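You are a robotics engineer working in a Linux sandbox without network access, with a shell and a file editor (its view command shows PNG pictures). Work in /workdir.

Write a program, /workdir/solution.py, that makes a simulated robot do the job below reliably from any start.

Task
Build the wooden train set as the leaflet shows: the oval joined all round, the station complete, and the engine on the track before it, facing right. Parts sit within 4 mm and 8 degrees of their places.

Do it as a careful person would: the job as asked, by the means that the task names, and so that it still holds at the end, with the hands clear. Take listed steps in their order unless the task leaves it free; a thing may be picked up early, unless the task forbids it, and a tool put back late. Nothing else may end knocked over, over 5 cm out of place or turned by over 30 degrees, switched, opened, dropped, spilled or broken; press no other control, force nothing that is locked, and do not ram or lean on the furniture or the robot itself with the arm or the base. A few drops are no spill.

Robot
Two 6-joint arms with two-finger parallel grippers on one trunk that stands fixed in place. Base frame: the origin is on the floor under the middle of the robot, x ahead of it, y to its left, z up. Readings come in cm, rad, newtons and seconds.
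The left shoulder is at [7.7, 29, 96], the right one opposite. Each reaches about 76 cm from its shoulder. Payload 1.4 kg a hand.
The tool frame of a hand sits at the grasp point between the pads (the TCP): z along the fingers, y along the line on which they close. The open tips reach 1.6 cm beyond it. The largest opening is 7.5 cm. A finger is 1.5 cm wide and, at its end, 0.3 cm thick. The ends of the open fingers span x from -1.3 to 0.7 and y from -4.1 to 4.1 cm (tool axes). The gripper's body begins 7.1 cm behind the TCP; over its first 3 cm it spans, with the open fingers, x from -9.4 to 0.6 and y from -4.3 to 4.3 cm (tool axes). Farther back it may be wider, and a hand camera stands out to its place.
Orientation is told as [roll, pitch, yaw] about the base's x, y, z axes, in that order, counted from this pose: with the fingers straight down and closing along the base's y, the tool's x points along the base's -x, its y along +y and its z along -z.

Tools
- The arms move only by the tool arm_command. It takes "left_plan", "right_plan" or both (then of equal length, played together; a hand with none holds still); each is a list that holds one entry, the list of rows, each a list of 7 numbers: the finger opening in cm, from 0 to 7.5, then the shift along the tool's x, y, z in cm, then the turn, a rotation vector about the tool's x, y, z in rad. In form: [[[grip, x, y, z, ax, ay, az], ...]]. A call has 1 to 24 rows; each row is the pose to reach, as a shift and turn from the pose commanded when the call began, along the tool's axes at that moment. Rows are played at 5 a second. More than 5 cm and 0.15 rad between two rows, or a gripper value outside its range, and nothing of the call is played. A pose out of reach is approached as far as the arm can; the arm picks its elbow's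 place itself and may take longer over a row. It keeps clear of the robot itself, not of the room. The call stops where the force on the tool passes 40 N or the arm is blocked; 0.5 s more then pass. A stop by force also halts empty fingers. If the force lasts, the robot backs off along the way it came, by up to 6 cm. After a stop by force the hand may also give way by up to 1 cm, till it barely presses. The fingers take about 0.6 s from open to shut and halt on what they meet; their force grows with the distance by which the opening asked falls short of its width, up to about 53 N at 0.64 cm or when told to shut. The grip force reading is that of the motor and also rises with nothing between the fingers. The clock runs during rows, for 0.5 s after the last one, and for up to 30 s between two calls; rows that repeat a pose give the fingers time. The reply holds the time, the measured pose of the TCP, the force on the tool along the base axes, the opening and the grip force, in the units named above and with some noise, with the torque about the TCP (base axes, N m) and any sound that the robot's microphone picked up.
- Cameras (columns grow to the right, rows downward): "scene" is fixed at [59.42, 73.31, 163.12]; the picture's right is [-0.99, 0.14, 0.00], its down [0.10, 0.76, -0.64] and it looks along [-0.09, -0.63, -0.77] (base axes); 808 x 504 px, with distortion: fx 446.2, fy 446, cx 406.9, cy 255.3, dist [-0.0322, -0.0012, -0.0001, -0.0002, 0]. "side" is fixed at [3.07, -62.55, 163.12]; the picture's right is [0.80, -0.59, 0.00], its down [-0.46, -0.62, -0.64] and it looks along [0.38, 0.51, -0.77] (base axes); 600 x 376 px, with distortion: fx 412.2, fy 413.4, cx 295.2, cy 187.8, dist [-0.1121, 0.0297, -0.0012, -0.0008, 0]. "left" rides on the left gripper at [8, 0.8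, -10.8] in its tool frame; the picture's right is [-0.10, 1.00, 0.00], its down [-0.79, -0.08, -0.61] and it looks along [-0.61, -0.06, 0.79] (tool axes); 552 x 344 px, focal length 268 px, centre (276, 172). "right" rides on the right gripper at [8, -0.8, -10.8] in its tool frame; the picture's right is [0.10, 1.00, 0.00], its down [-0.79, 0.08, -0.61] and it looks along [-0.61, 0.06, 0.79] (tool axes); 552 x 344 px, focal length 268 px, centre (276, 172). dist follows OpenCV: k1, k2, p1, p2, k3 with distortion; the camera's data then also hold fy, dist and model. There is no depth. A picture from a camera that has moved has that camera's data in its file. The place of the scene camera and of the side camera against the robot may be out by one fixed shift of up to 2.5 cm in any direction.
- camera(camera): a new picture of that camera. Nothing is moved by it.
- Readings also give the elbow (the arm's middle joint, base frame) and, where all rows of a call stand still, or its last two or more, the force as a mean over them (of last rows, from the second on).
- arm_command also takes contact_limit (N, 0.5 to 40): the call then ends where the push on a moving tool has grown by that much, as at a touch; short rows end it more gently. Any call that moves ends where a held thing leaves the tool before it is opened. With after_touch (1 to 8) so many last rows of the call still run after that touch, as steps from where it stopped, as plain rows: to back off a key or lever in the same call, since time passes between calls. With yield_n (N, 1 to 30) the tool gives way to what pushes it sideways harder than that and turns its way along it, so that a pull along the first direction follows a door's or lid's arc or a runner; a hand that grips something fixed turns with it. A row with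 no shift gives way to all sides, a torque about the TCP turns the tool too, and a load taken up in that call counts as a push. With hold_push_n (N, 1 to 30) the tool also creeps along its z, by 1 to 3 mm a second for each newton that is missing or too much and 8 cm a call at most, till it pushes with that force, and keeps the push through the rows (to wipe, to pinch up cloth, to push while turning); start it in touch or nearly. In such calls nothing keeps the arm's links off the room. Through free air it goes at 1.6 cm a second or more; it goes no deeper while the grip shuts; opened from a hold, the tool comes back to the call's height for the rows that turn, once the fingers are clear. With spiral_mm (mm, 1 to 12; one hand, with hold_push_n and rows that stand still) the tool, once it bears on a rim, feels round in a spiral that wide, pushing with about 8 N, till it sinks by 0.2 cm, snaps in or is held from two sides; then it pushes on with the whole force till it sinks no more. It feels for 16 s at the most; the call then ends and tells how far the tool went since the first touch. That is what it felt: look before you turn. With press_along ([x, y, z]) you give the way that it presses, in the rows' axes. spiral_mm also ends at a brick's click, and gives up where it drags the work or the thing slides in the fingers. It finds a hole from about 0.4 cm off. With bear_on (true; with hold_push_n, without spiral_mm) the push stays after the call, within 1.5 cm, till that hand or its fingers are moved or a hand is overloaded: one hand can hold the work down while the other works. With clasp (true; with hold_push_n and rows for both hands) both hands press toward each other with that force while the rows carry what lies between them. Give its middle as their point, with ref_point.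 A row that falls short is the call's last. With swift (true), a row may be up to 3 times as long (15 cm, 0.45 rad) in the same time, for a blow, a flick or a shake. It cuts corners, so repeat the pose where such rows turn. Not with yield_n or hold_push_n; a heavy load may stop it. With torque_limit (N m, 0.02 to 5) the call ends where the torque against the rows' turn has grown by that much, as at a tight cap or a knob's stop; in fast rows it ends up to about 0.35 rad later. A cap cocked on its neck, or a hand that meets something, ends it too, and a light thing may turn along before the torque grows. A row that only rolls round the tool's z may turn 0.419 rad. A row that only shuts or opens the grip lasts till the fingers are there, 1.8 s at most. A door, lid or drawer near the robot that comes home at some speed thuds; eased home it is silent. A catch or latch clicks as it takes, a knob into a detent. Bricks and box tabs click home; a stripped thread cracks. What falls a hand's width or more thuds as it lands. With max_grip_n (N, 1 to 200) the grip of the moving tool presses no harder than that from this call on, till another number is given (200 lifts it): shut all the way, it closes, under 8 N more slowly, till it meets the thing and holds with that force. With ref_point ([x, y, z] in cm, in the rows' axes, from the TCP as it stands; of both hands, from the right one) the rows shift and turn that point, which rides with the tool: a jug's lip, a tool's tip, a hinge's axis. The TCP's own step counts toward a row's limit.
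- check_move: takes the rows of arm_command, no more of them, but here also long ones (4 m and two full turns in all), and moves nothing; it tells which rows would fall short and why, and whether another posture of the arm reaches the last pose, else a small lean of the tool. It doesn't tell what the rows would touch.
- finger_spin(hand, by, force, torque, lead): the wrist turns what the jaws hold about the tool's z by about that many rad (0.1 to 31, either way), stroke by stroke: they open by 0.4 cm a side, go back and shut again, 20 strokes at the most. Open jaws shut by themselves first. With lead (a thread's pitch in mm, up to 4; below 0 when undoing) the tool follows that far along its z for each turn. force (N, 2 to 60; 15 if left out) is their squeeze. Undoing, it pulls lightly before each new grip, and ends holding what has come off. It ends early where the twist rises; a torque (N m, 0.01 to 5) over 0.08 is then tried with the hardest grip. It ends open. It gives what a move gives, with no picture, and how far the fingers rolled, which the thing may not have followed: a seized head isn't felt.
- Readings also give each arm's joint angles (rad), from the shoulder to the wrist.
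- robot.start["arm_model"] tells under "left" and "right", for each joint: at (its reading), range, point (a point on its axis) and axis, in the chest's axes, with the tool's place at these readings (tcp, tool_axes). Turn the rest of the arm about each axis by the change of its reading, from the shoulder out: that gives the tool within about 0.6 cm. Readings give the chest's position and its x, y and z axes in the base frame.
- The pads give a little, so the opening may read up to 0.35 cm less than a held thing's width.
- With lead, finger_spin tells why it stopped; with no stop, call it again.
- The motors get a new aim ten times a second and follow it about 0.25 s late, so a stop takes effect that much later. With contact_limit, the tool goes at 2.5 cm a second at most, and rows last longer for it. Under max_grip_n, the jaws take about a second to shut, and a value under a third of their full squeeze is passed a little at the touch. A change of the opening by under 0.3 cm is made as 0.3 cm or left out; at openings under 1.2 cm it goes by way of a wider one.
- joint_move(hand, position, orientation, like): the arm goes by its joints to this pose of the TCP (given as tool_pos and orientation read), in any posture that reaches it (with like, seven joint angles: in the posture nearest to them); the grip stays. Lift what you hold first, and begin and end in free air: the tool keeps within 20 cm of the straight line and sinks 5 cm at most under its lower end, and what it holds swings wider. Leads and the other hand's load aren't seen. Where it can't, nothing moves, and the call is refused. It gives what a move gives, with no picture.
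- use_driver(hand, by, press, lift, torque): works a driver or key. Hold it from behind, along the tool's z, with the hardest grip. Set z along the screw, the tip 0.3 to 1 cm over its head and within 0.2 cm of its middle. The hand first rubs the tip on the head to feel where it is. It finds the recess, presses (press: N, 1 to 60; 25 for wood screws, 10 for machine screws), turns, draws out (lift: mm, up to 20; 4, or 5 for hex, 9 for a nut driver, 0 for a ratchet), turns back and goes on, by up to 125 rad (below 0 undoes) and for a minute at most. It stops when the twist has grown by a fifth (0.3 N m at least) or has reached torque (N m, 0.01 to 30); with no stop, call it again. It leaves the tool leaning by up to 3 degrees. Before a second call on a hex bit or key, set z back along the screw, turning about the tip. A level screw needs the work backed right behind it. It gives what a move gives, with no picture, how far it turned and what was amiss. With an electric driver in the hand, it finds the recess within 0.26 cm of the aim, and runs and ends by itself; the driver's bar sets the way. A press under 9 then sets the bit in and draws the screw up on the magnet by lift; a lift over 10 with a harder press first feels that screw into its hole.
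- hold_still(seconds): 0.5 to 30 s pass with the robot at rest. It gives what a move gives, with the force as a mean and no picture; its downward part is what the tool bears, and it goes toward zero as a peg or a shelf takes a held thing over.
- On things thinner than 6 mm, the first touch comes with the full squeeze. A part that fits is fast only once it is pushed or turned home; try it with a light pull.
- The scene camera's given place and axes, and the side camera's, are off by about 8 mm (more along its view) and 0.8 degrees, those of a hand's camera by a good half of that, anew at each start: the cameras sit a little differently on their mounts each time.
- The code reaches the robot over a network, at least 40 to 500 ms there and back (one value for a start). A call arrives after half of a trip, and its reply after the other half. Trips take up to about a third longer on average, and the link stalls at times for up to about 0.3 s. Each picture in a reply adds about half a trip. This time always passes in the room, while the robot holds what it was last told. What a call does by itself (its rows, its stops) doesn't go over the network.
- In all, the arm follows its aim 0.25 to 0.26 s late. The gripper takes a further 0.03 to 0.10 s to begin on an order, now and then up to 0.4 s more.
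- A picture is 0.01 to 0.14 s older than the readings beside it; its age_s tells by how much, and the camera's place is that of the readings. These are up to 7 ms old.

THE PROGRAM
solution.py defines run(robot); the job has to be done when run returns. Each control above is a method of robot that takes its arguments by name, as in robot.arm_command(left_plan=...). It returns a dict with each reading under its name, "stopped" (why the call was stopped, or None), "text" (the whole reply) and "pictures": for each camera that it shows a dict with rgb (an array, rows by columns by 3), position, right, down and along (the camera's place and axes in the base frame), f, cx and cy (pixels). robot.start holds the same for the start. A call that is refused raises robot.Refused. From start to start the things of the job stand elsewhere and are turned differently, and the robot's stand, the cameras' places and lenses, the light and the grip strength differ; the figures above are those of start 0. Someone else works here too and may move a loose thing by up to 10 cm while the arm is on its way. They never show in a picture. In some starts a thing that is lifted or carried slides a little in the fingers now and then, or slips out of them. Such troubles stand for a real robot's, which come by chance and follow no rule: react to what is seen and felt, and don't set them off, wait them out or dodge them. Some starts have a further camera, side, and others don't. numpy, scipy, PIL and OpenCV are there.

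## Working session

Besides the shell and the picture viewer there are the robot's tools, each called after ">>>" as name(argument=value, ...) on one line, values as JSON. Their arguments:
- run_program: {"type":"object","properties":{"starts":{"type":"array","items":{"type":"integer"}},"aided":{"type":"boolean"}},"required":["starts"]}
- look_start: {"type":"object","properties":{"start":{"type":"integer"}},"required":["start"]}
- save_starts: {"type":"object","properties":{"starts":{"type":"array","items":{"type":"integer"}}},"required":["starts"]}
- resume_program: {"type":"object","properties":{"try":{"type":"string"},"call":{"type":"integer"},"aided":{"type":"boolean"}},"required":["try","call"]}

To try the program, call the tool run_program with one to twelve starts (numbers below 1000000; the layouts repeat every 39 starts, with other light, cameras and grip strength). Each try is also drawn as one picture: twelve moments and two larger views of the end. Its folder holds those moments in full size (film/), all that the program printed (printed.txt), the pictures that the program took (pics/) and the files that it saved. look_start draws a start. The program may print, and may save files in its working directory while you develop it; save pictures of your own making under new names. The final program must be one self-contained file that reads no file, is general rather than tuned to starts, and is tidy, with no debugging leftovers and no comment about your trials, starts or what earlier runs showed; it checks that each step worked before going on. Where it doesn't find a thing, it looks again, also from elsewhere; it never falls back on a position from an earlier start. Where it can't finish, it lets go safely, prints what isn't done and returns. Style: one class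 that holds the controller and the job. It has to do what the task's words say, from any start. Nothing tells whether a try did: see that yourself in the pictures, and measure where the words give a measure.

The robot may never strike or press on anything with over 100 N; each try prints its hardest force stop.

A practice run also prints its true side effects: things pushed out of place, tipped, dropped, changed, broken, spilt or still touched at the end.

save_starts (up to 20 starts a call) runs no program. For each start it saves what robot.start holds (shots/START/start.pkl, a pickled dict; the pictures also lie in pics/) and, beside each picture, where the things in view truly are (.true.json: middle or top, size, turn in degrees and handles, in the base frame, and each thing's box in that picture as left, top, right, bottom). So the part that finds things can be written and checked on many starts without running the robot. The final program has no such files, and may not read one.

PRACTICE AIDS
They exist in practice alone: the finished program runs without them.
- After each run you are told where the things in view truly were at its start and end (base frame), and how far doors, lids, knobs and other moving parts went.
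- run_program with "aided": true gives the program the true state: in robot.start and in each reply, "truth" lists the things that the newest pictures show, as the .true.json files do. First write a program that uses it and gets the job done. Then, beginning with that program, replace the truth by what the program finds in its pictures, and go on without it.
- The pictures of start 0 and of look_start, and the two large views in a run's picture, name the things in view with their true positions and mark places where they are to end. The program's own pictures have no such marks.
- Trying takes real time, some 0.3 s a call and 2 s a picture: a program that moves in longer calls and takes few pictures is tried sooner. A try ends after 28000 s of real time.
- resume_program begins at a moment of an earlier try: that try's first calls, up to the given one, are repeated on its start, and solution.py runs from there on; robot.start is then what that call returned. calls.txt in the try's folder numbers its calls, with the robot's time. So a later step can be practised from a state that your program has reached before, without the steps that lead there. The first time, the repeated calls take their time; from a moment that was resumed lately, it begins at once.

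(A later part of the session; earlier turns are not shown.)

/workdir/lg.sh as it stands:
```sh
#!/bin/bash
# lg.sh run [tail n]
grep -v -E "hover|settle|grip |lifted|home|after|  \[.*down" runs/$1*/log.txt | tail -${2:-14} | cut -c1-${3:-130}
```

>>> run_program(starts=[9,1,2,3,4,0])

```text
start 9: the program ran to its end; ended at 871 s after 555 calls; force stops 0; side effects: none; picture: runs/024_start9/film.png
truly, at the start (base frame, cm): toy station middle [35.5, 13.5, 74.9], turned -86.0 degrees; curved track middle [50.5, -13.8, 74.6], turned 163.0 degrees; curved track middle [46.0, -4.0, 74.6], turned 169.0 degrees; curved track middle [40.0, -16.3, 74.6], turned -101.0 degrees; curved track middle [27.9, -9.8, 74.6], turned -90.0 degrees; straight track middle [36.0, -29.2, 74.6], turned -12.0 degrees; curved track middle [39.6, 58.3, 74.6], turned 6.0 degrees; curved track middle [58.1, 35.9, 74.6], turned -82.0 degrees; curved track middle [44.2, 30.5, 74.6], turned -32.0 degrees; curved track middle [33.0, 41.8, 74.6], turned -47.0 degrees; toy engine middle [26.3, 56.5, 76.6], turned 76.0 degrees; roof post middle [47.9, 7.2, 77.0], turned 112.0 degrees; roof post middle [61.4, -32.7, 77.0], turned -171.0 degrees; toy signal middle [54.5, -25.1, 77.5], turned -95.0 degrees; toy tree middle [52.0, 59.6, 77.3], turned -42.0 degrees; toy tree middle [48.7, -23.2, 77.3], turned -131.0 degrees
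truly, at the end (base frame, cm): toy station middle [30.3, 6.4, 74.9], turned -89.0 degrees; curved track middle [26.2, 16.9, 74.6], turned -112.0 degrees; curved track middle [44.8, -3.9, 74.6], turned 68.0 degrees; curved track middle [39.8, -9.6, 74.6], turned 23.0 degrees; curved track middle [26.8, -4.9, 74.6], turned -68.0 degrees; straight track middle [45.6, 7.6, 74.6], turned 91.0 degrees; curved track middle [31.2, 22.5, 74.6], turned -156.0 degrees; curved track middle [38.6, 23.0, 74.6], turned 158.0 degrees; curved track middle [32.4, -9.9, 74.6], turned -22.0 degrees; curved track middle [44.3, 18.0, 74.6], turned 114.0 degrees; toy engine middle [25.5, 6.4, 77.6], turned -89.0 degrees; roof post middle [31.4, 9.4, 77.5], turned -39.0 degrees; roof post middle [31.5, 3.5, 77.5], turned -79.0 degrees; toy signal middle [29.6, -1.1, 78.0], turned -90.0 degrees; toy tree middle [35.6, -1.0, 77.8], turned -162.0 degrees; toy tree middle [35.3, 14.0, 77.8], turned -83.0 degrees
1 retries;  [555 t=871] END sta 0.0/0.0/0, cur 0.5/0.0/1, cur 0.2/-0.0/0, cur 1.0/-0.1/0, cur 0.3/-0.1/0, str 1.2/-0.1/0, cur 1.3/-0.1/0, cur 1.0/-0.1/0, cur 0.3/0.0/1, cur 1.0/0.0/0, eng 0.3/-0.3/0, sig 3.5/-2.6/8, tre 1.1/-0.7/0, tre 0.6/-0.6/0, pos 0.6/-0.1/0, pos 0.6/-0.0/0, roo 1.1/0.3/0

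start 1: the program ran to its end; ended at 666 s after 527 calls; force stops 0; side effects: none; picture: runs/024_start1/film.png
truly, at the start (base frame, cm): toy station middle [43.5, 7.3, 74.9], turned -91.0 degrees; curved track middle [57.8, -14.4, 74.6], turned -3.0 degrees; curved track middle [50.7, -25.3, 74.6], turned 91.0 degrees; curved track middle [42.3, -17.7, 74.6], turned -98.0 degrees; curved track middle [31.4, -21.1, 74.6], turned -98.0 degrees; straight track middle [37.5, -38.1, 74.6], turned 144.0 degrees; curved track middle [60.7, 35.1, 74.6], turned 12.0 degrees; curved track middle [52.0, 24.7, 74.6], turned 40.0 degrees; curved track middle [42.3, 37.4, 74.6], turned 92.0 degrees; curved track middle [34.5, 38.6, 74.6], turned -101.0 degrees; toy engine middle [39.7, 50.6, 76.6], turned -111.0 degrees; roof post middle [55.2, 2.7, 77.0], turned 38.0 degrees; roof post middle [44.6, -26.2, 77.0], turned -5.0 degrees; toy signal middle [71.1, -22.7, 77.5], turned -124.0 degrees; toy tree middle [50.1, 34.4, 77.3], turned -11.0 degrees; toy tree middle [67.1, -32.0, 77.3], turned 50.0 degrees
truly, at the end (base frame, cm): toy station middle [35.1, 5.4, 74.9], turned -89.0 degrees; curved track middle [49.6, -5.0, 74.6], turned 69.0 degrees; curved track middle [44.8, -10.6, 74.6], turned 23.0 degrees; curved track middle [37.2, -11.0, 74.6], turned -22.0 degrees; curved track middle [31.0, 15.9, 74.6], turned -112.0 degrees; straight track middle [50.3, 6.6, 74.6], turned 91.0 degrees; curved track middle [36.0, 21.5, 74.6], turned -156.0 degrees; curved track middle [49.0, 17.0, 74.6], turned 113.0 degrees; curved track middle [31.6, -6.1, 74.6], turned -67.0 degrees; curved track middle [43.5, 21.9, 74.6], turned 158.0 degrees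; toy engine middle [30.3, 5.5, 77.6], turned -89.0 degrees; roof post middle [36.4, 2.5, 77.5], turned -22.0 degrees; roof post middle [36.3, 8.5, 77.5], turned -160.0 degrees; toy signal middle [34.4, -2.0, 78.0], turned -89.0 degrees; toy tree middle [40.2, 13.1, 77.8], turned -169.0 degrees; toy tree middle [40.3, -2.0, 77.8], turned 133.0 degrees
6 retries;  [527 t=666] END sta 0.0/0.0/0, cur 1.5/0.0/1, cur 1.0/0.0/0, cur 1.7/-0.1/0, cur 0.7/-0.0/1, str 0.8/0.1/0, cur 0.4/0.1/0, cur 0.5/0.0/0, cur 0.7/0.1/0, cur 0.6/0.1/0, eng 1.5/-0.1/0, sig 1.5/-0.9/1, tre 0.8/-1.3/0, tre 2.2/-1.8/0, pos 0.6/0.1/0, pos 0.6/0.8/0, ROOF

start 2: the program ran to its end; ended at 760 s after 470 calls; force stops 0; side effects: none; picture: runs/024_start2/film.png
truly, at the start (base frame, cm): toy station middle [40.0, 4.1, 74.9], turned -137.0 degrees; curved track middle [55.3, -18.4, 74.6], turned -57.0 degrees; curved track middle [46.0, -18.3, 74.6], turned 92.0 degrees; curved track middle [37.0, -20.5, 74.6], turned -91.0 degrees; curved track middle [30.4, -14.7, 74.6], turned -95.0 degrees; straight track middle [39.5, -35.2, 74.6], turned -17.0 degrees; curved track middle [48.1, 29.1, 74.6], turned -69.0 degrees; curved track middle [51.1, 43.9, 74.6], turned 177.0 degrees; curved track middle [37.6, 38.4, 74.6], turned 83.0 degrees; curved track middle [30.0, 25.4, 74.6], turned -110.0 degrees; toy engine middle [26.3, 53.6, 76.6], turned -74.0 degrees; roof post middle [39.4, -47.9, 77.0], turned -147.0 degrees; roof post middle [58.1, -31.6, 77.0], turned -18.0 degrees; toy signal middle [52.1, -35.1, 77.5], turned -121.0 degrees; toy tree middle [38.9, 22.5, 77.3], turned 67.0 degrees; toy tree middle [34.8, -43.2, 77.3], turned -161.0 degrees
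truly, at the end (base frame, cm): toy station middle [32.5, -4.1, 74.9], turned -90.0 degrees; curved track middle [47.1, -14.7, 74.6], turned 68.0 degrees; curved track middle [29.0, -15.5, 74.6], turned -67.0 degrees; curved track middle [34.5, -20.5, 74.6], turned -23.0 degrees; curved track middle [42.0, -20.2, 74.6], turned 23.0 degrees; straight track middle [47.8, -3.2, 74.6], turned 90.0 degrees; curved track middle [28.5, 6.5, 74.6], turned -111.0 degrees; curved track middle [46.6, 7.3, 74.6], turned 113.0 degrees; curved track middle [33.5, 12.0, 74.6], turned -157.0 degrees; curved track middle [41.0, 12.4, 74.6], turned 157.0 degrees; toy engine middle [27.7, -4.1, 77.6], turned -90.0 degrees; roof post middle [33.7, -1.2, 77.5], turned -64.0 degrees; roof post middle [33.8, -7.1, 77.5], turned 73.0 degrees; toy signal middle [31.7, -11.6, 78.0], turned -89.0 degrees; toy tree middle [37.7, 3.4, 77.8], turned 175.0 degrees; toy tree middle [37.8, -11.6, 77.8], turned 136.0 degrees
0 retries;  [470 t=760] END sta 0.0/0.0/0, cur 0.5/0.0/0, cur 1.4/-0.0/0, cur 1.1/-0.1/0, cur 1.4/-0.1/0, str 0.9/-0.1/0, cur 0.8/-0.1/0, cur 0.7/-0.0/1, cur 1.3/-0.0/0, cur 1.1/0.0/1, eng 1.6/-0.2/0, sig 0.5/-0.7/0, tre 3.2/-9.5/0, tre 1.4/-0.6/0, pos 0.6/0.2/0, pos 0.8/0.4/0, roo 0.3/0.2/0

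start 3: the program ran to its end; ended at 735 s after 571 calls; force stops 0; side effects: none; picture: runs/024_start3/film.png
truly, at the start (base frame, cm): toy station middle [39.0, -1.8, 74.9], turned 30.0 degrees; curved track middle [51.9, -16.5, 74.6], turned 178.0 degrees; curved track middle [48.7, -25.8, 74.6], turned 83.0 degrees; curved track middle [39.6, -19.6, 74.6], turned -73.0 degrees; curved track middle [27.4, -20.0, 74.6], turned -108.0 degrees; straight track middle [34.6, -42.7, 74.6], turned -2.0 degrees; curved track middle [55.7, 34.5, 74.6], turned 112.0 degrees; curved track middle [45.7, 19.2, 74.6], turned 107.0 degrees; curved track middle [36.7, 28.6, 74.6], turned 84.0 degrees; curved track middle [26.7, 30.7, 74.6], turned -77.0 degrees; toy engine middle [33.6, 47.5, 76.6], turned 71.0 degrees; roof post middle [35.9, -52.0, 77.0], turned -144.0 degrees; roof post middle [60.2, -38.2, 77.0], turned 112.0 degrees; toy signal middle [46.1, -44.5, 77.5], turned -99.0 degrees; toy tree middle [55.4, 43.8, 77.3], turned 87.0 degrees; toy tree middle [67.7, -27.2, 77.3], turned -72.0 degrees
truly, at the end (base frame, cm): toy station middle [32.3, -4.6, 74.9], turned -90.0 degrees; curved track middle [41.7, -20.6, 74.6], turned 23.0 degrees; curved track middle [34.3, -21.0, 74.6], turned -22.0 degrees; curved track middle [28.7, -16.0, 74.6], turned -67.0 degrees; curved track middle [46.8, -15.0, 74.6], turned 68.0 degrees; straight track middle [47.5, -3.5, 74.6], turned 91.0 degrees; curved track middle [40.7, 12.0, 74.6], turned 158.0 degrees; curved track middle [46.3, 6.9, 74.6], turned 113.0 degrees; curved track middle [33.3, 11.5, 74.6], turned -157.0 degrees; curved track middle [28.3, 6.0, 74.6], turned -112.0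 degrees; toy engine middle [27.4, -4.5, 77.6], turned -90.0 degrees; roof post middle [33.4, -1.6, 77.5], turned -79.0 degrees; roof post middle [33.4, -7.6, 77.5], turned -150.0 degrees; toy signal middle [31.4, -12.1, 78.0], turned -90.0 degrees; toy tree middle [37.4, 2.9, 77.8], turned 6.0 degrees; toy tree middle [37.4, -12.0, 77.8], turned -75.0 degrees
2 retries;  [571 t=735] END sta 0.0/0.0/0, cur 0.1/0.2/0, cur 1.3/0.0/1, cur 0.3/-0.0/0, cur 0.8/0.1/0, str 1.9/0.0/1, cur 0.5/0.0/0, cur 1.0/0.1/0, cur 0.7/0.1/0, cur 0.4/0.1/1, eng 1.7/-0.8/0, sig 1.3/-2.4/2, tre 1.9/-2.5/0, tre 2.1/-0.2/0, pos 0.2/-0.1/0, pos 1.0/0.3/0, roo 1.0/-0.0/0

start 4: the program ran to its end; ended at 452 s after 356 calls; force stops 0; side effects: none; picture: runs/024_start4/film.png
truly, at the start (base frame, cm): toy station middle [40.1, 17.5, 74.9], turned -167.0 degrees; curved track middle [38.8, -0.4, 74.6], turned 67.0 degrees; curved track middle [48.2, -11.8, 74.6], turned 172.0 degrees; curved track middle [36.8, -21.5, 74.6], turned 111.0 degrees; curved track middle [23.2, -11.6, 74.6], turned -76.0 degrees; straight track middle [27.3, -35.2, 74.6], turned 29.0 degrees; curved track middle [62.9, 39.0, 74.6], turned 87.0 degrees; curved track middle [44.5, 34.6, 74.6], turned -60.0 degrees; curved track middle [32.3, 35.0, 74.6], turned 102.0 degrees; curved track middle [20.8, 35.5, 74.6], turned -91.0 degrees; toy engine middle [36.6, 53.0, 76.6], turned 61.0 degrees; roof post middle [55.5, -21.1, 77.0], turned 85.0 degrees; toy signal middle [60.4, -23.5, 77.5], turned -105.0 degrees; toy tree middle [49.4, 50.2, 77.3], turned -31.0 degrees; toy tree middle [53.2, -41.0, 77.3], turned -139.0 degrees; station roof middle [47.3, 58.4, 75.3], turned 168.0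 degrees
truly, at the end (base frame, cm): toy station middle [30.6, 5.9, 74.9], turned -90.0 degrees; curved track middle [32.5, -10.5, 74.6], turned -23.0 degrees; curved track middle [39.9, -10.3, 74.6], turned 22.0 degrees; curved track middle [45.1, -4.8, 74.6], turned 67.0 degrees; curved track middle [27.0, -5.4, 74.6], turned -68.0 degrees; straight track middle [46.0, 6.7, 74.6], turned 90.0 degrees; curved track middle [62.6, 38.7, 74.6], turned 83.0 degrees; curved track middle [39.2, 22.3, 74.6], turned 158.0 degrees; curved track middle [44.8, 17.2, 74.6], turned 113.0 degrees; curved track middle [20.8, 35.5, 74.6], turned -91.0 degrees; toy engine middle [36.6, 53.0, 76.6], turned 61.0 degrees; roof post middle [55.5, -21.1, 77.0], turned 85.0 degrees; roof post middle [25.4, -25.9, 77.0], turned 176.0 degrees; toy signal middle [60.4, -23.5, 77.5], turned -105.0 degrees; toy tree middle [49.4, 50.2, 77.3], turned -31.0 degrees; toy tree middle [53.2, -41.0, 77.3], turned -139.0 degrees
8 retries;  [356 t=452] END sta 0.0/0.0/0, cur 0.2/0.0/1, cur 0.7/0.0/0, cur 1.7/0.0/0, cur 1.2/0.0/0, str 1.3/0.1/0, cur 0.2/0.0/1, cur 1.0/0.0/1, CURVE, CURVE, ENGINE, SIGNAL, TREE, TREE, POST, POST, ROOF

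start 0: the program ran to its end; ended at 542 s after 447 calls; force stops 0; side effects: none; picture: runs/024_start0/film.png
truly, at the start (base frame, cm): toy station middle [43.5, 6.0, 74.9], turned -87.0 degrees; curved track middle [66.3, -25.6, 74.6], turned -13.0 degrees; curved track middle [52.5, -20.3, 74.6], turned 123.0 degrees; curved track middle [42.2, -23.0, 74.6], turned -105.0 degrees; curved track middle [32.0, -18.5, 74.6], turned -75.0 degrees; straight track middle [39.8, -35.7, 74.6], turned -25.0 degrees; curved track middle [61.3, 23.5, 74.6], turned 136.0 degrees; curved track middle [48.9, 22.3, 74.6], turned -140.0 degrees; curved track middle [51.6, 35.6, 74.6], turned 107.0 degrees; curved track middle [31.8, 25.7, 74.6], turned -96.0 degrees; toy engine middle [39.5, 43.1, 76.6], turned 15.0 degrees; roof post middle [61.4, -6.8, 77.0], turned -131.0 degrees; roof post middle [62.7, -47.3, 77.0], turned 2.0 degrees; toy signal middle [50.8, -31.1, 77.5], turned -53.0 degrees; toy tree middle [80.4, 44.9, 77.3], turned -61.0 degrees; toy tree middle [64.5, -0.6, 77.3], turned -82.0 degrees
truly, at the end (base frame, cm): toy station middle [35.0, 5.8, 74.9], turned -89.0 degrees; curved track middle [30.9, 16.4, 74.6], turned -111.0 degrees; curved track middle [44.8, -10.1, 74.6], turned 24.0 degrees; curved track middle [37.1, -10.6, 74.6], turned -22.0 degrees; curved track middle [31.5, -5.6, 74.6], turned -67.0 degrees; straight track middle [50.2, 7.0, 74.6], turned 91.0 degrees; curved track middle [35.9, 21.9, 74.6], turned -157.0 degrees; curved track middle [49.0, 17.4, 74.6], turned 114.0 degrees; curved track middle [43.4, 22.3, 74.6], turned 158.0 degrees; curved track middle [49.6, -4.5, 74.6], turned 68.0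 degrees; toy engine middle [30.2, 5.9, 77.5], turned -89.0 degrees; roof post middle [61.4, -6.8, 77.0], turned -131.0 degrees; roof post middle [62.7, -47.3, 77.0], turned 2.0 degrees; toy signal middle [34.3, -1.8, 78.0], turned -89.0 degrees; toy tree middle [80.4, 44.9, 77.3], turned -61.0 degrees; toy tree middle [40.1, 13.3, 77.8], turned -50.0 degrees
7 retries;  [447 t=542] END sta 0.0/0.0/0, cur 0.7/0.0/1, cur 0.9/0.0/0, cur 1.0/0.0/0, cur 0.4/0.1/0, str 1.0/0.1/0, cur 0.9/-0.1/1, cur 0.5/-0.0/0, cur 0.3/-0.0/0, cur 1.2/0.0/0, eng 1.6/-0.1/0, sig 0.7/-1.2/0, tre 2.5/-7.8/0, TREE, POST, POST, ROOF
```

```bash
cd /workdir; cp -r src src_v2; ls runs/024_start2/film | tail -4; for s in 1 4 0; do echo == $s; ./lg.sh 024_start$s 20; done; grep -E "roof|Trying" runs/024_start[239]/log.txt | cut -c10-140
```

```text
08_424s.png
09_526s.png
10_689s.png
11_760s.png
== 1
[388 t=489] doubt 11 [ 48.21 -21.42  -0.12]
[390 t=493] step 11 signal [ 48.15 -21.35] 0.48 True
[410 t=513] step 12 tree [48.66 35.22] 0.36 True
[433 t=542] step 13 tree [ 66.21 -31.2 ] 2.82 False
[450 t=567] step 13 tree [ 53.16 -26.27] 0.47 True
[470 t=587] step 14 post [ 43.55 -25.58] 0.55 True
[491 t=616] step 15 post [53.98  3.43] 1.75 True
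[514 t=651] step 16 roof [61.86 55.96] inf True
Trying again: the roof is out of reach
[517 t=653] step 16 roof [61.86 55.96] inf True
Trying again: the roof is out of reach
[520 t=656] step 16 roof [61.86 55.96] inf True
Trying again: the roof is out of reach
[523 t=658] step 16 roof [61.86 55.96] inf True
Trying again: the roof is out of reach
[526 t=661] step 16 roof [61.86 55.96] inf True
Trying again: the roof is out of reach
[526 t=661] step 16 roof [61.86 55.96] inf True
Trying again: the roof is out of reach
[527 t=666] END sta 0.0/0.0/0, cur 1.5/0.0/1, cur 1.0/0.0/0, cur 1.7/-0.1/0, cur 0.7/-0.0/1, str 0.8/0.1/0, cur 0.4/0.1/0, cur 0.5
== 4
[318 t=391] step 8 curve [20.37 36.08] inf True
[318 t=391] fetch [20.37 36.08] inf
Trying again: the curve is out of reach
[321 t=394] step 8 curve [20.37 36.08] inf True
[321 t=394] fetch [20.37 36.08] 6.67
Trying again: the curve is not where it was expected
[330 t=409] doubt 8 [20.38 36.1   0.  ]
[334 t=418] step 8 curve [62.81 38.73] inf True
[334 t=418] fetch [62.81 38.73] 1.06
[343 t=433] doubt 8 [62.77 38.67  0.  ]
[346 t=439] step 8 curve [20.38 36.08] inf True
[346 t=439] fetch [20.38 36.08] inf
Trying again: the curve is out of reach
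[349 t=442] step 8 curve [20.39 36.08] inf True
[349 t=442] fetch [20.39 36.08] inf
Trying again: the curve is out of reach
[352 t=445] step 8 curve [20.38 36.08] inf True
[352 t=445] fetch [20.38 36.08] inf
Trying again: the curve is out of reach
[356 t=452] END sta 0.0/0.0/0, cur 0.2/0.0/1, cur 0.7/0.0/0, cur 1.7/0.0/0, cur 1.2/0.0/0, str 1.3/0.1/0, cur 0.2/0.0/1, cur 1.0/0
== 0
[352 t=428] search ['engine'] [29.11 27.84  1.5 ]
[354 t=432] search ['engine'] [44.99 39.79  1.5 ]
[356 t=437] doubt 10 [42.54 39.84  0.  ]
[358 t=439] step 10 engine [42.53 39.83] 1.33 True
[376 t=459] step 11 signal [ 52.24 -30.35] 0.88 True
[398 t=483] step 12 tree [65.56  0.48] 3.62 False
[417 t=507] step 12 tree [54.38 28.44] 0.49 True
[437 t=529] step 13 tree [80.92 46.35] inf True
Trying again: the tree is out of reach
[440 t=531] step 13 tree [80.93 46.35] inf True
Trying again: the tree is out of reach
[443 t=534] step 13 tree [80.92 46.35] inf True
Trying again: the tree is out of reach
[446 t=536] step 13 tree [80.92 46.35] inf True
Trying again: the tree is out of reach
[446 t=536] step 13 tree [80.92 46.35] inf True
Trying again: the tree is out of reach
[446 t=536] step 13 tree [80.92 46.35] inf True
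Trying again: the tree is out of reach
[447 t=542] END sta 0.0/0.0/0, cur 0.7/0.0/1, cur 0.9/0.0/0, cur 1.0/0.0/0, cur 0.4/0.1/0, str 1.0/0.1/0, cur 0.9/-0.1/1, cur 0.5/
start2/log.txt:[423 t=678] step 16 roof [63.43 37.95] 2.76 False
start2/log.txt:  [433] grip roof l d=[0.  1.3 0.3] rot=[-0.  -0.1  0.1] q=1.00 w=5.62
start2/log.txt:  [436] lifted roof l d=[0.9 1.3 0.4] rot=[0.  0.  0.2] q=1.00 w=4.12
start2/log.txt:  [439] down roof l d=[ 0.2 -0.7 -1.3] rot=[-0.3  0.   0.1] q=1.00 w=4.12
start2/log.txt:[442 t=707] step 16 roof [52.87 37.4 ] 0.49 True
start2/log.txt:  [449] grip roof l d=[0.5 0.2 1.5] rot=[-0.   0.1  0. ] q=0.99 w=5.62
start2/log.txt:  [452] lifted roof l d=[0.4 1.1 1.3] rot=[-0.3  0.3  0. ] q=0.98 w=4.12
start2/log.txt:  [457] hover roof l d=[ 0.8 -0.1 12.6] rot=[-0.1  0.   0.2] q=0.94 w=4.12
start2/log.txt:  [459] home roof l d=[0.2 0.8 0. ] rot=[-0.1  0.1  0.2] q=0.97 w=4.12
start2/log.txt:  [462] after roof l d=[ 0.2 -0.2 -0.2] rot=[0.3 0.4 0. ] q=0.98 w=5.22
start3/log.txt:Trying again: the curve is not where it was expected
start3/log.txt:Trying again: the post is not where it was expected
start3/log.txt:[541 t=684] step 16 roof [41.8 45.8] 0.39 True
start3/log.txt:  [547] grip roof l d=[-0.5 -0.  -1.3] rot=[ 0.2 -0.   0.1] q=0.96 w=5.56
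start3/log.txt:  [550] lifted roof l d=[ 0.1  0.1 -1.8] rot=[-0.2  0.1  0.2] q=0.99 w=4.12
start3/log.txt:  [555] hover roof l d=[-0.8  0.3 13.9] rot=[0.2 0.1 0.1] q=0.85 w=4.12
start3/log.txt:  [557] home roof l d=[-0.7  0.2  1.3] rot=[-0.1  0.   0.1] q=0.85 w=4.12
start3/log.txt:  [560] after roof l d=[-1.1 -0.2  0. ] rot=[ 0.4  1.  -0.2] q=0.96 w=5.22
start9/log.txt:[237 t=369] aside roof [51.94 18.6 ] 1.35
start9/log.txt:  [246] grip roof l d=[0.  0.6 0.1] rot=[-0.1 -0.2  0.1] q=0.99 w=5.55
start9/log.txt:  [249] lifted roof l d=[-0.4 -0.1  1.2] rot=[ 0.   0.3 -0.1] q=1.00 w=4.1
start9/log.txt:  [252] down roof l d=[-0.9 -1.3 -0.1] rot=[ 0.   0.5 -0.1] q=0.95 w=4.1
start9/log.txt:Trying again: the post is not where it was expected
start9/log.txt:[525 t=810] step 16 roof [51.93 18.65] 0.54 True
start9/log.txt:  [534] grip roof l d=[-0.9 -0.5 -0.7] rot=[-0.  -0.2 -0.1] q=0.99 w=5.55
start9/log.txt:  [537] lifted roof l d=[-0.3  0.8  0.5] rot=[0.3 0.  0.2] q=0.99 w=4.1
start9/log.txt:  [541] hover roof l d=[-0.7 -0.4 11.9] rot=[0.2 0.1 0.4] q=0.89 w=4.1
start9/log.txt:  [543] home roof l d=[-0.3 -0.4 -0.3] rot=[ 0.   0.1 -0.1] q=0.98 w=4.1
start9/log.txt:  [546] after roof l d=[-0.8 -0.2 -0. ] rot=[0.6 0.3 0.2] q=0.99 w=5.21
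```

View /workdir/runs/024_start2/film.png

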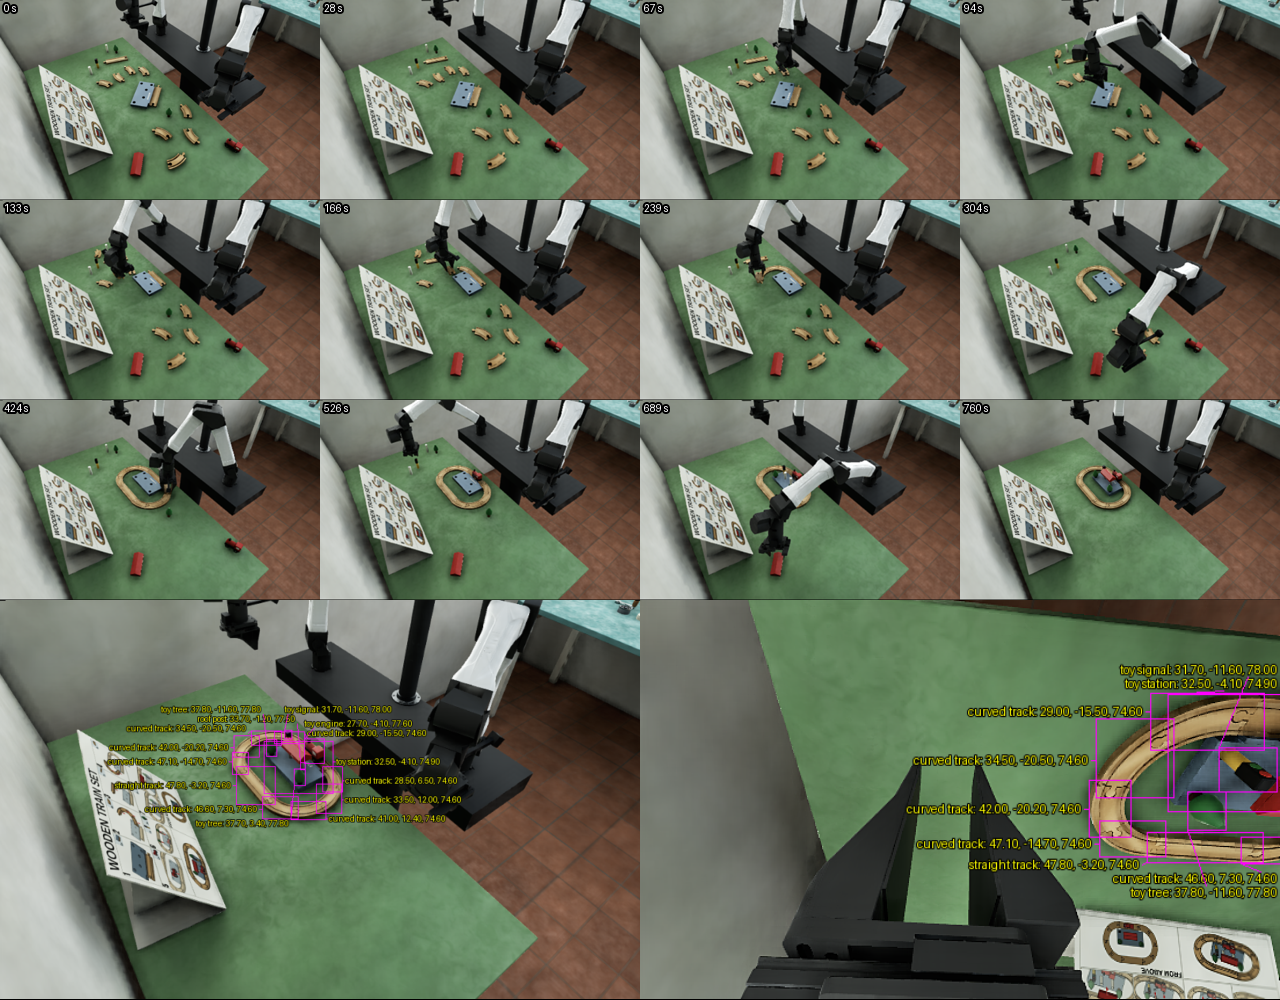

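```bash
cd /workdir && wc -l src/* && cat src/10_head* src/20_arm*
```

```text
   90 src/10_head.py
  103 src/20_arm.py
  219 src/30_models.py
  340 src/40_vision.py
   66 src/45_leaflet.py
  431 src/50_class.py
  626 src/60_work.py
 1875 total
"""Builds the wooden train set as its leaflet shows it.

The hand cameras fit models of the parts to the edges in their pictures. One Kalman filter holds
the places of all parts together with the errors of both arms and camera mounts, so every picture
also calibrates the robot. Each part is steered into its seat by sight and checked afterwards.

Lengths are in cm, angles in rad. The world frame is the base frame with z = 0 on the table top.
Poses are 4 x 4 matrices. A twist is a turn about the origin of a pose and a shift, in world axes.
"""
from collections import Counter
from itertools import product
from types import SimpleNamespace as Record

import cv2
import numpy as np
from scipy.linalg import block_diag
from scipy.spatial import ConvexHull
from scipy.spatial.transform import Rotation

PI = np.pi


# ------------------------------------------------------------------------------------------ poses

def turn(axis, angle):
    """The pose that is turned about axis 0, 1 or 2; an array of angles gives an array of poses."""
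    angle = np.asarray(angle, float)
    i, j = (axis + 1) % 3, (axis + 2) % 3
    pose = np.tile(np.eye(4), angle.shape + (1, 1))
    pose[..., i, i] = pose[..., j, j] = np.cos(angle)
    pose[..., j, i] = np.sin(angle)
    pose[..., i, j] = -np.sin(angle)
    return pose


def shift(x=0.0, y=0.0, z=0.0):
    vector = np.stack(np.broadcast_arrays(x, y, z), -1)
    pose = np.tile(np.eye(4), vector.shape[:-1] + (1, 1))
    pose[..., :3, 3] = vector
    return pose


def flat(x, y, yaw):
    return shift(x, y) @ turn(2, yaw)


def yaw_of(pose):
    return np.arctan2(pose[..., 1, 0], pose[..., 0, 0])


def wrap(angle, period=2 * PI):
    return (angle + period / 2) % period - period / 2


def inverse(pose):
    return np.linalg.inv(pose)


def carry(pose, points):
    """Points given in the frame of a pose (or of each of many poses), in the frame outside."""
    return np.asarray(points) @ np.swapaxes(pose[..., :3, :3], -1, -2) + pose[..., None, :3, 3]


def nudge(pose, twist):
    moved = pose.copy()
    moved[:3, :3] = Rotation.from_rotvec(twist[:3]).as_matrix() @ pose[:3, :3]
    moved[:3, 3] += twist[3:]
    return moved


def twist_to(goal, pose):
    spin = Rotation.from_matrix(goal[:3, :3] @ pose[:3, :3].T).as_rotvec()
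    return np.r_[spin, goal[:3, 3] - pose[:3, 3]]


def twists_about(axes, pivots, origin):
    """The twists at an origin (as columns) of unit turns about axes through pivots."""
    return np.vstack([axes.T, np.cross(axes, origin - pivots).T])


def frame_twists(pose, origin):
    """The twists at an origin of unit turns about and shifts along the axes of a pose."""
    axes = pose[:3, :3]
    return np.hstack([twists_about(axes.T, pose[:3, 3], origin), np.vstack([0 * axes, axes])])


def variances(*sigmas):
    return np.diag(np.hstack(sigmas) ** 2)


# ------------------------------------------------------------------------------------------- arms

TABLE_HEIGHT = 74.0
SIDES = {"left": 1, "right": -1}
DOWN = np.diag([-1.0, 1.0, -1.0, 1.0])
SHOULDER = np.array([6.0, 30.0, 96.0 - TABLE_HEIGHT])
SHOULDER_OFFSET, UPPER_ARM, FOREARM, WRIST = 2.0, 26.4, (24.5, 6.0), 7.4
HAND = (4.4, 16.63)
JOINT_LOW = np.array([-2.4, -1.45, 0.42, -1.48, 0.15, -2.0])
JOINT_HIGH = np.array([2.4, 1.95, 2.98, 1.48, 2.99, 2.0])
LINK_MASSES = np.array([1.5, 1.0, 0.45, 0.9])
DEAD_BAND = np.array([0.0027, 0.007, 0.0035, 0.0025, 0.0023, 0.0038])
JOINT_PLAY = np.array([0.0022, 0.0008, 0.0008, 0.0008, 0.0015, 0.0015])
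OFFSET_DRIFT, BENT_ELBOW = 0.0006, 0.95
TIP, FULL_OPENING = 1.6, 7.5

# The robot keeps its hands off its trunk, a box with this corner, and off a ball at each shoulder.
# For that a hand counts as some balls: x, y, z and radius.
TRUNK, SHOULDER_RADIUS = np.array([14.5, 41.5, 11.4]), 4.0
HAND_BALLS = np.array([(x, side * y, z, radius) for side in (-1, 1) for x, y, z, radius in (
    (-8.8, 4.6, -8.1, 3.5), (8.7, 0.6, -12.9, 2.8), (-2.2, 3.0, -5.8, 5.7), (-0.5, 3.7, -0.8, 3.3))])

# An arm's errors: offsets, sag per unit of load and present play of its joints; twists of its base
# and of its camera's mount.
OFFSETS, SAG, PLAY, BASE, MOUNT = (slice(6 * i, 6 * i + 6) for i in range(5))
ERROR_MEAN = np.r_[np.zeros(7), 0.0005, 0.0005, 0.01, 0.016, np.zeros(19)]
ERROR_SIGMA = np.r_[[0.025] * 6, 1e-6, 0.001, 0.0015, 0.006, 0.008, 1e-6, JOINT_PLAY,
                    0.012, 0.012, 0.005, 0.3, 0.3, 0.6, [0.007] * 3, 0.5, 0.5, 0.9]


def links(side, joints):
    """The frames after each joint and that of the tool, for one set of joint angles or many."""
    q = np.moveaxis(np.asarray(joints, float), -1, 0)
    frames = [shift(*SHOULDER * [1, side, 1]) @ turn(2, -side * q[0])]
    for step in (shift(SHOULDER_OFFSET) @ turn(1, q[1]),
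                 shift(z=UPPER_ARM) @ turn(1, q[2] - PI / 2),
                 shift(FOREARM[0], 0, FOREARM[1]) @ turn(1, q[3] - PI / 2),
                 shift(z=-WRIST) @ turn(0, side * (q[4] - PI / 2)),
                 turn(2, side * q[5]),
                 shift(-HAND[0], 0, -HAND[1]) @ DOWN):
        frames.append(frames[-1] @ step)
    return frames


def joint_axes(side, frames):
    """The axis of each joint and a point on it."""
    columns, signs = (2, 1, 1, 1, 0, 2), (-side, 1, 1, 1, side, side)
    axes = [sign * frame[:3, column] for frame, column, sign in zip(frames, columns, signs)]
    return np.array(axes), np.array([frame[:3, 3] for frame in frames[:6]])


def joint_loads(side, joints):
    """The torque of the arm's weight on each joint, in N m."""
    frames = links(side, joints)
    axes, pivots = joint_axes(side, frames)
    centres = np.array([pivots[1:3].mean(0), pivots[2:4].mean(0), pivots[4],
                        pivots[4] + 8 * frames[6][:3, 2]])
    weights = np.outer(LINK_MASSES, [0, 0, -0.0981])
    beyond = [np.array([1, 2, 3, 5]) >= joint for joint in range(6)]
    return np.array([np.cross(centres[borne] - pivot, weights[borne]).sum(0) @ axis
                     for axis, pivot, borne in zip(axes, pivots, beyond)])


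def solve_joints(side, tool):
    """The joint angles, elbow up, for a pose of the tool or many. Out of reach, the arm stretches
    toward it, with the elbow just beyond its limit."""
    wrist = carry(tool, [[-HAND[0], 0, -HAND[1]]])[..., 0, :] - SHOULDER * [1, side, 1]
    azimuth = np.arctan2(wrist[..., 1], wrist[..., 0])
    local = turn(2, -azimuth) @ tool @ DOWN
    pitch = np.arctan2(local[..., 0, 2], local[..., 2, 2])
    lean = -np.arcsin(np.clip(local[..., 1, 2], -1, 1))
    roll = np.arctan2(local[..., 1, 0], local[..., 1, 1])
    out = np.hypot(wrist[..., 0], wrist[..., 1]) - SHOULDER_OFFSET + WRIST * np.sin(pitch)
    up = wrist[..., 2] + WRIST * np.cos(pitch)
    forearm = np.hypot(*FOREARM)
    cosine = (out ** 2 + up ** 2 - UPPER_ARM ** 2 - forearm ** 2) / (2 * UPPER_ARM * forearm)
    bend = np.arccos(np.clip(cosine, -1, 0.985))
    shoulder = np.arctan2(out, up) - np.arctan2(forearm * np.sin(bend),
                                                UPPER_ARM + forearm * np.cos(bend))
    elbow = bend + np.arctan2(FOREARM[1], FOREARM[0])
    return np.stack([-side * azimuth, shoulder, elbow, wrap(pitch - shoulder - elbow + PI),
                     PI / 2 + side * lean, side * roll], -1)


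def tool_at(side, joints):
    return links(side, joints)[6]


def body_room(side, joints):
    """How far a hand is from the robot's own body."""
    frames = links(side, joints)
    centres = carry(frames[6], HAND_BALLS[:, :3])
    trunk = np.linalg.norm(np.maximum(np.where([0, 1, 0], abs(centres), centres) - TRUNK, 0), axis=-1)
    shoulder = np.linalg.norm(centres - frames[1][..., None, :3, 3], axis=-1) - SHOULDER_RADIUS
    return (np.minimum(trunk, shoulder) - HAND_BALLS[:, 3]).min(-1)


def joint_room(side, joints):
    """About how far the joints can turn before a limit or the robot's body stops them."""
    limits = np.minimum(joints - JOINT_LOW, JOINT_HIGH - joints).min(-1)
    return np.minimum(limits, body_room(side, joints) / 16)
```

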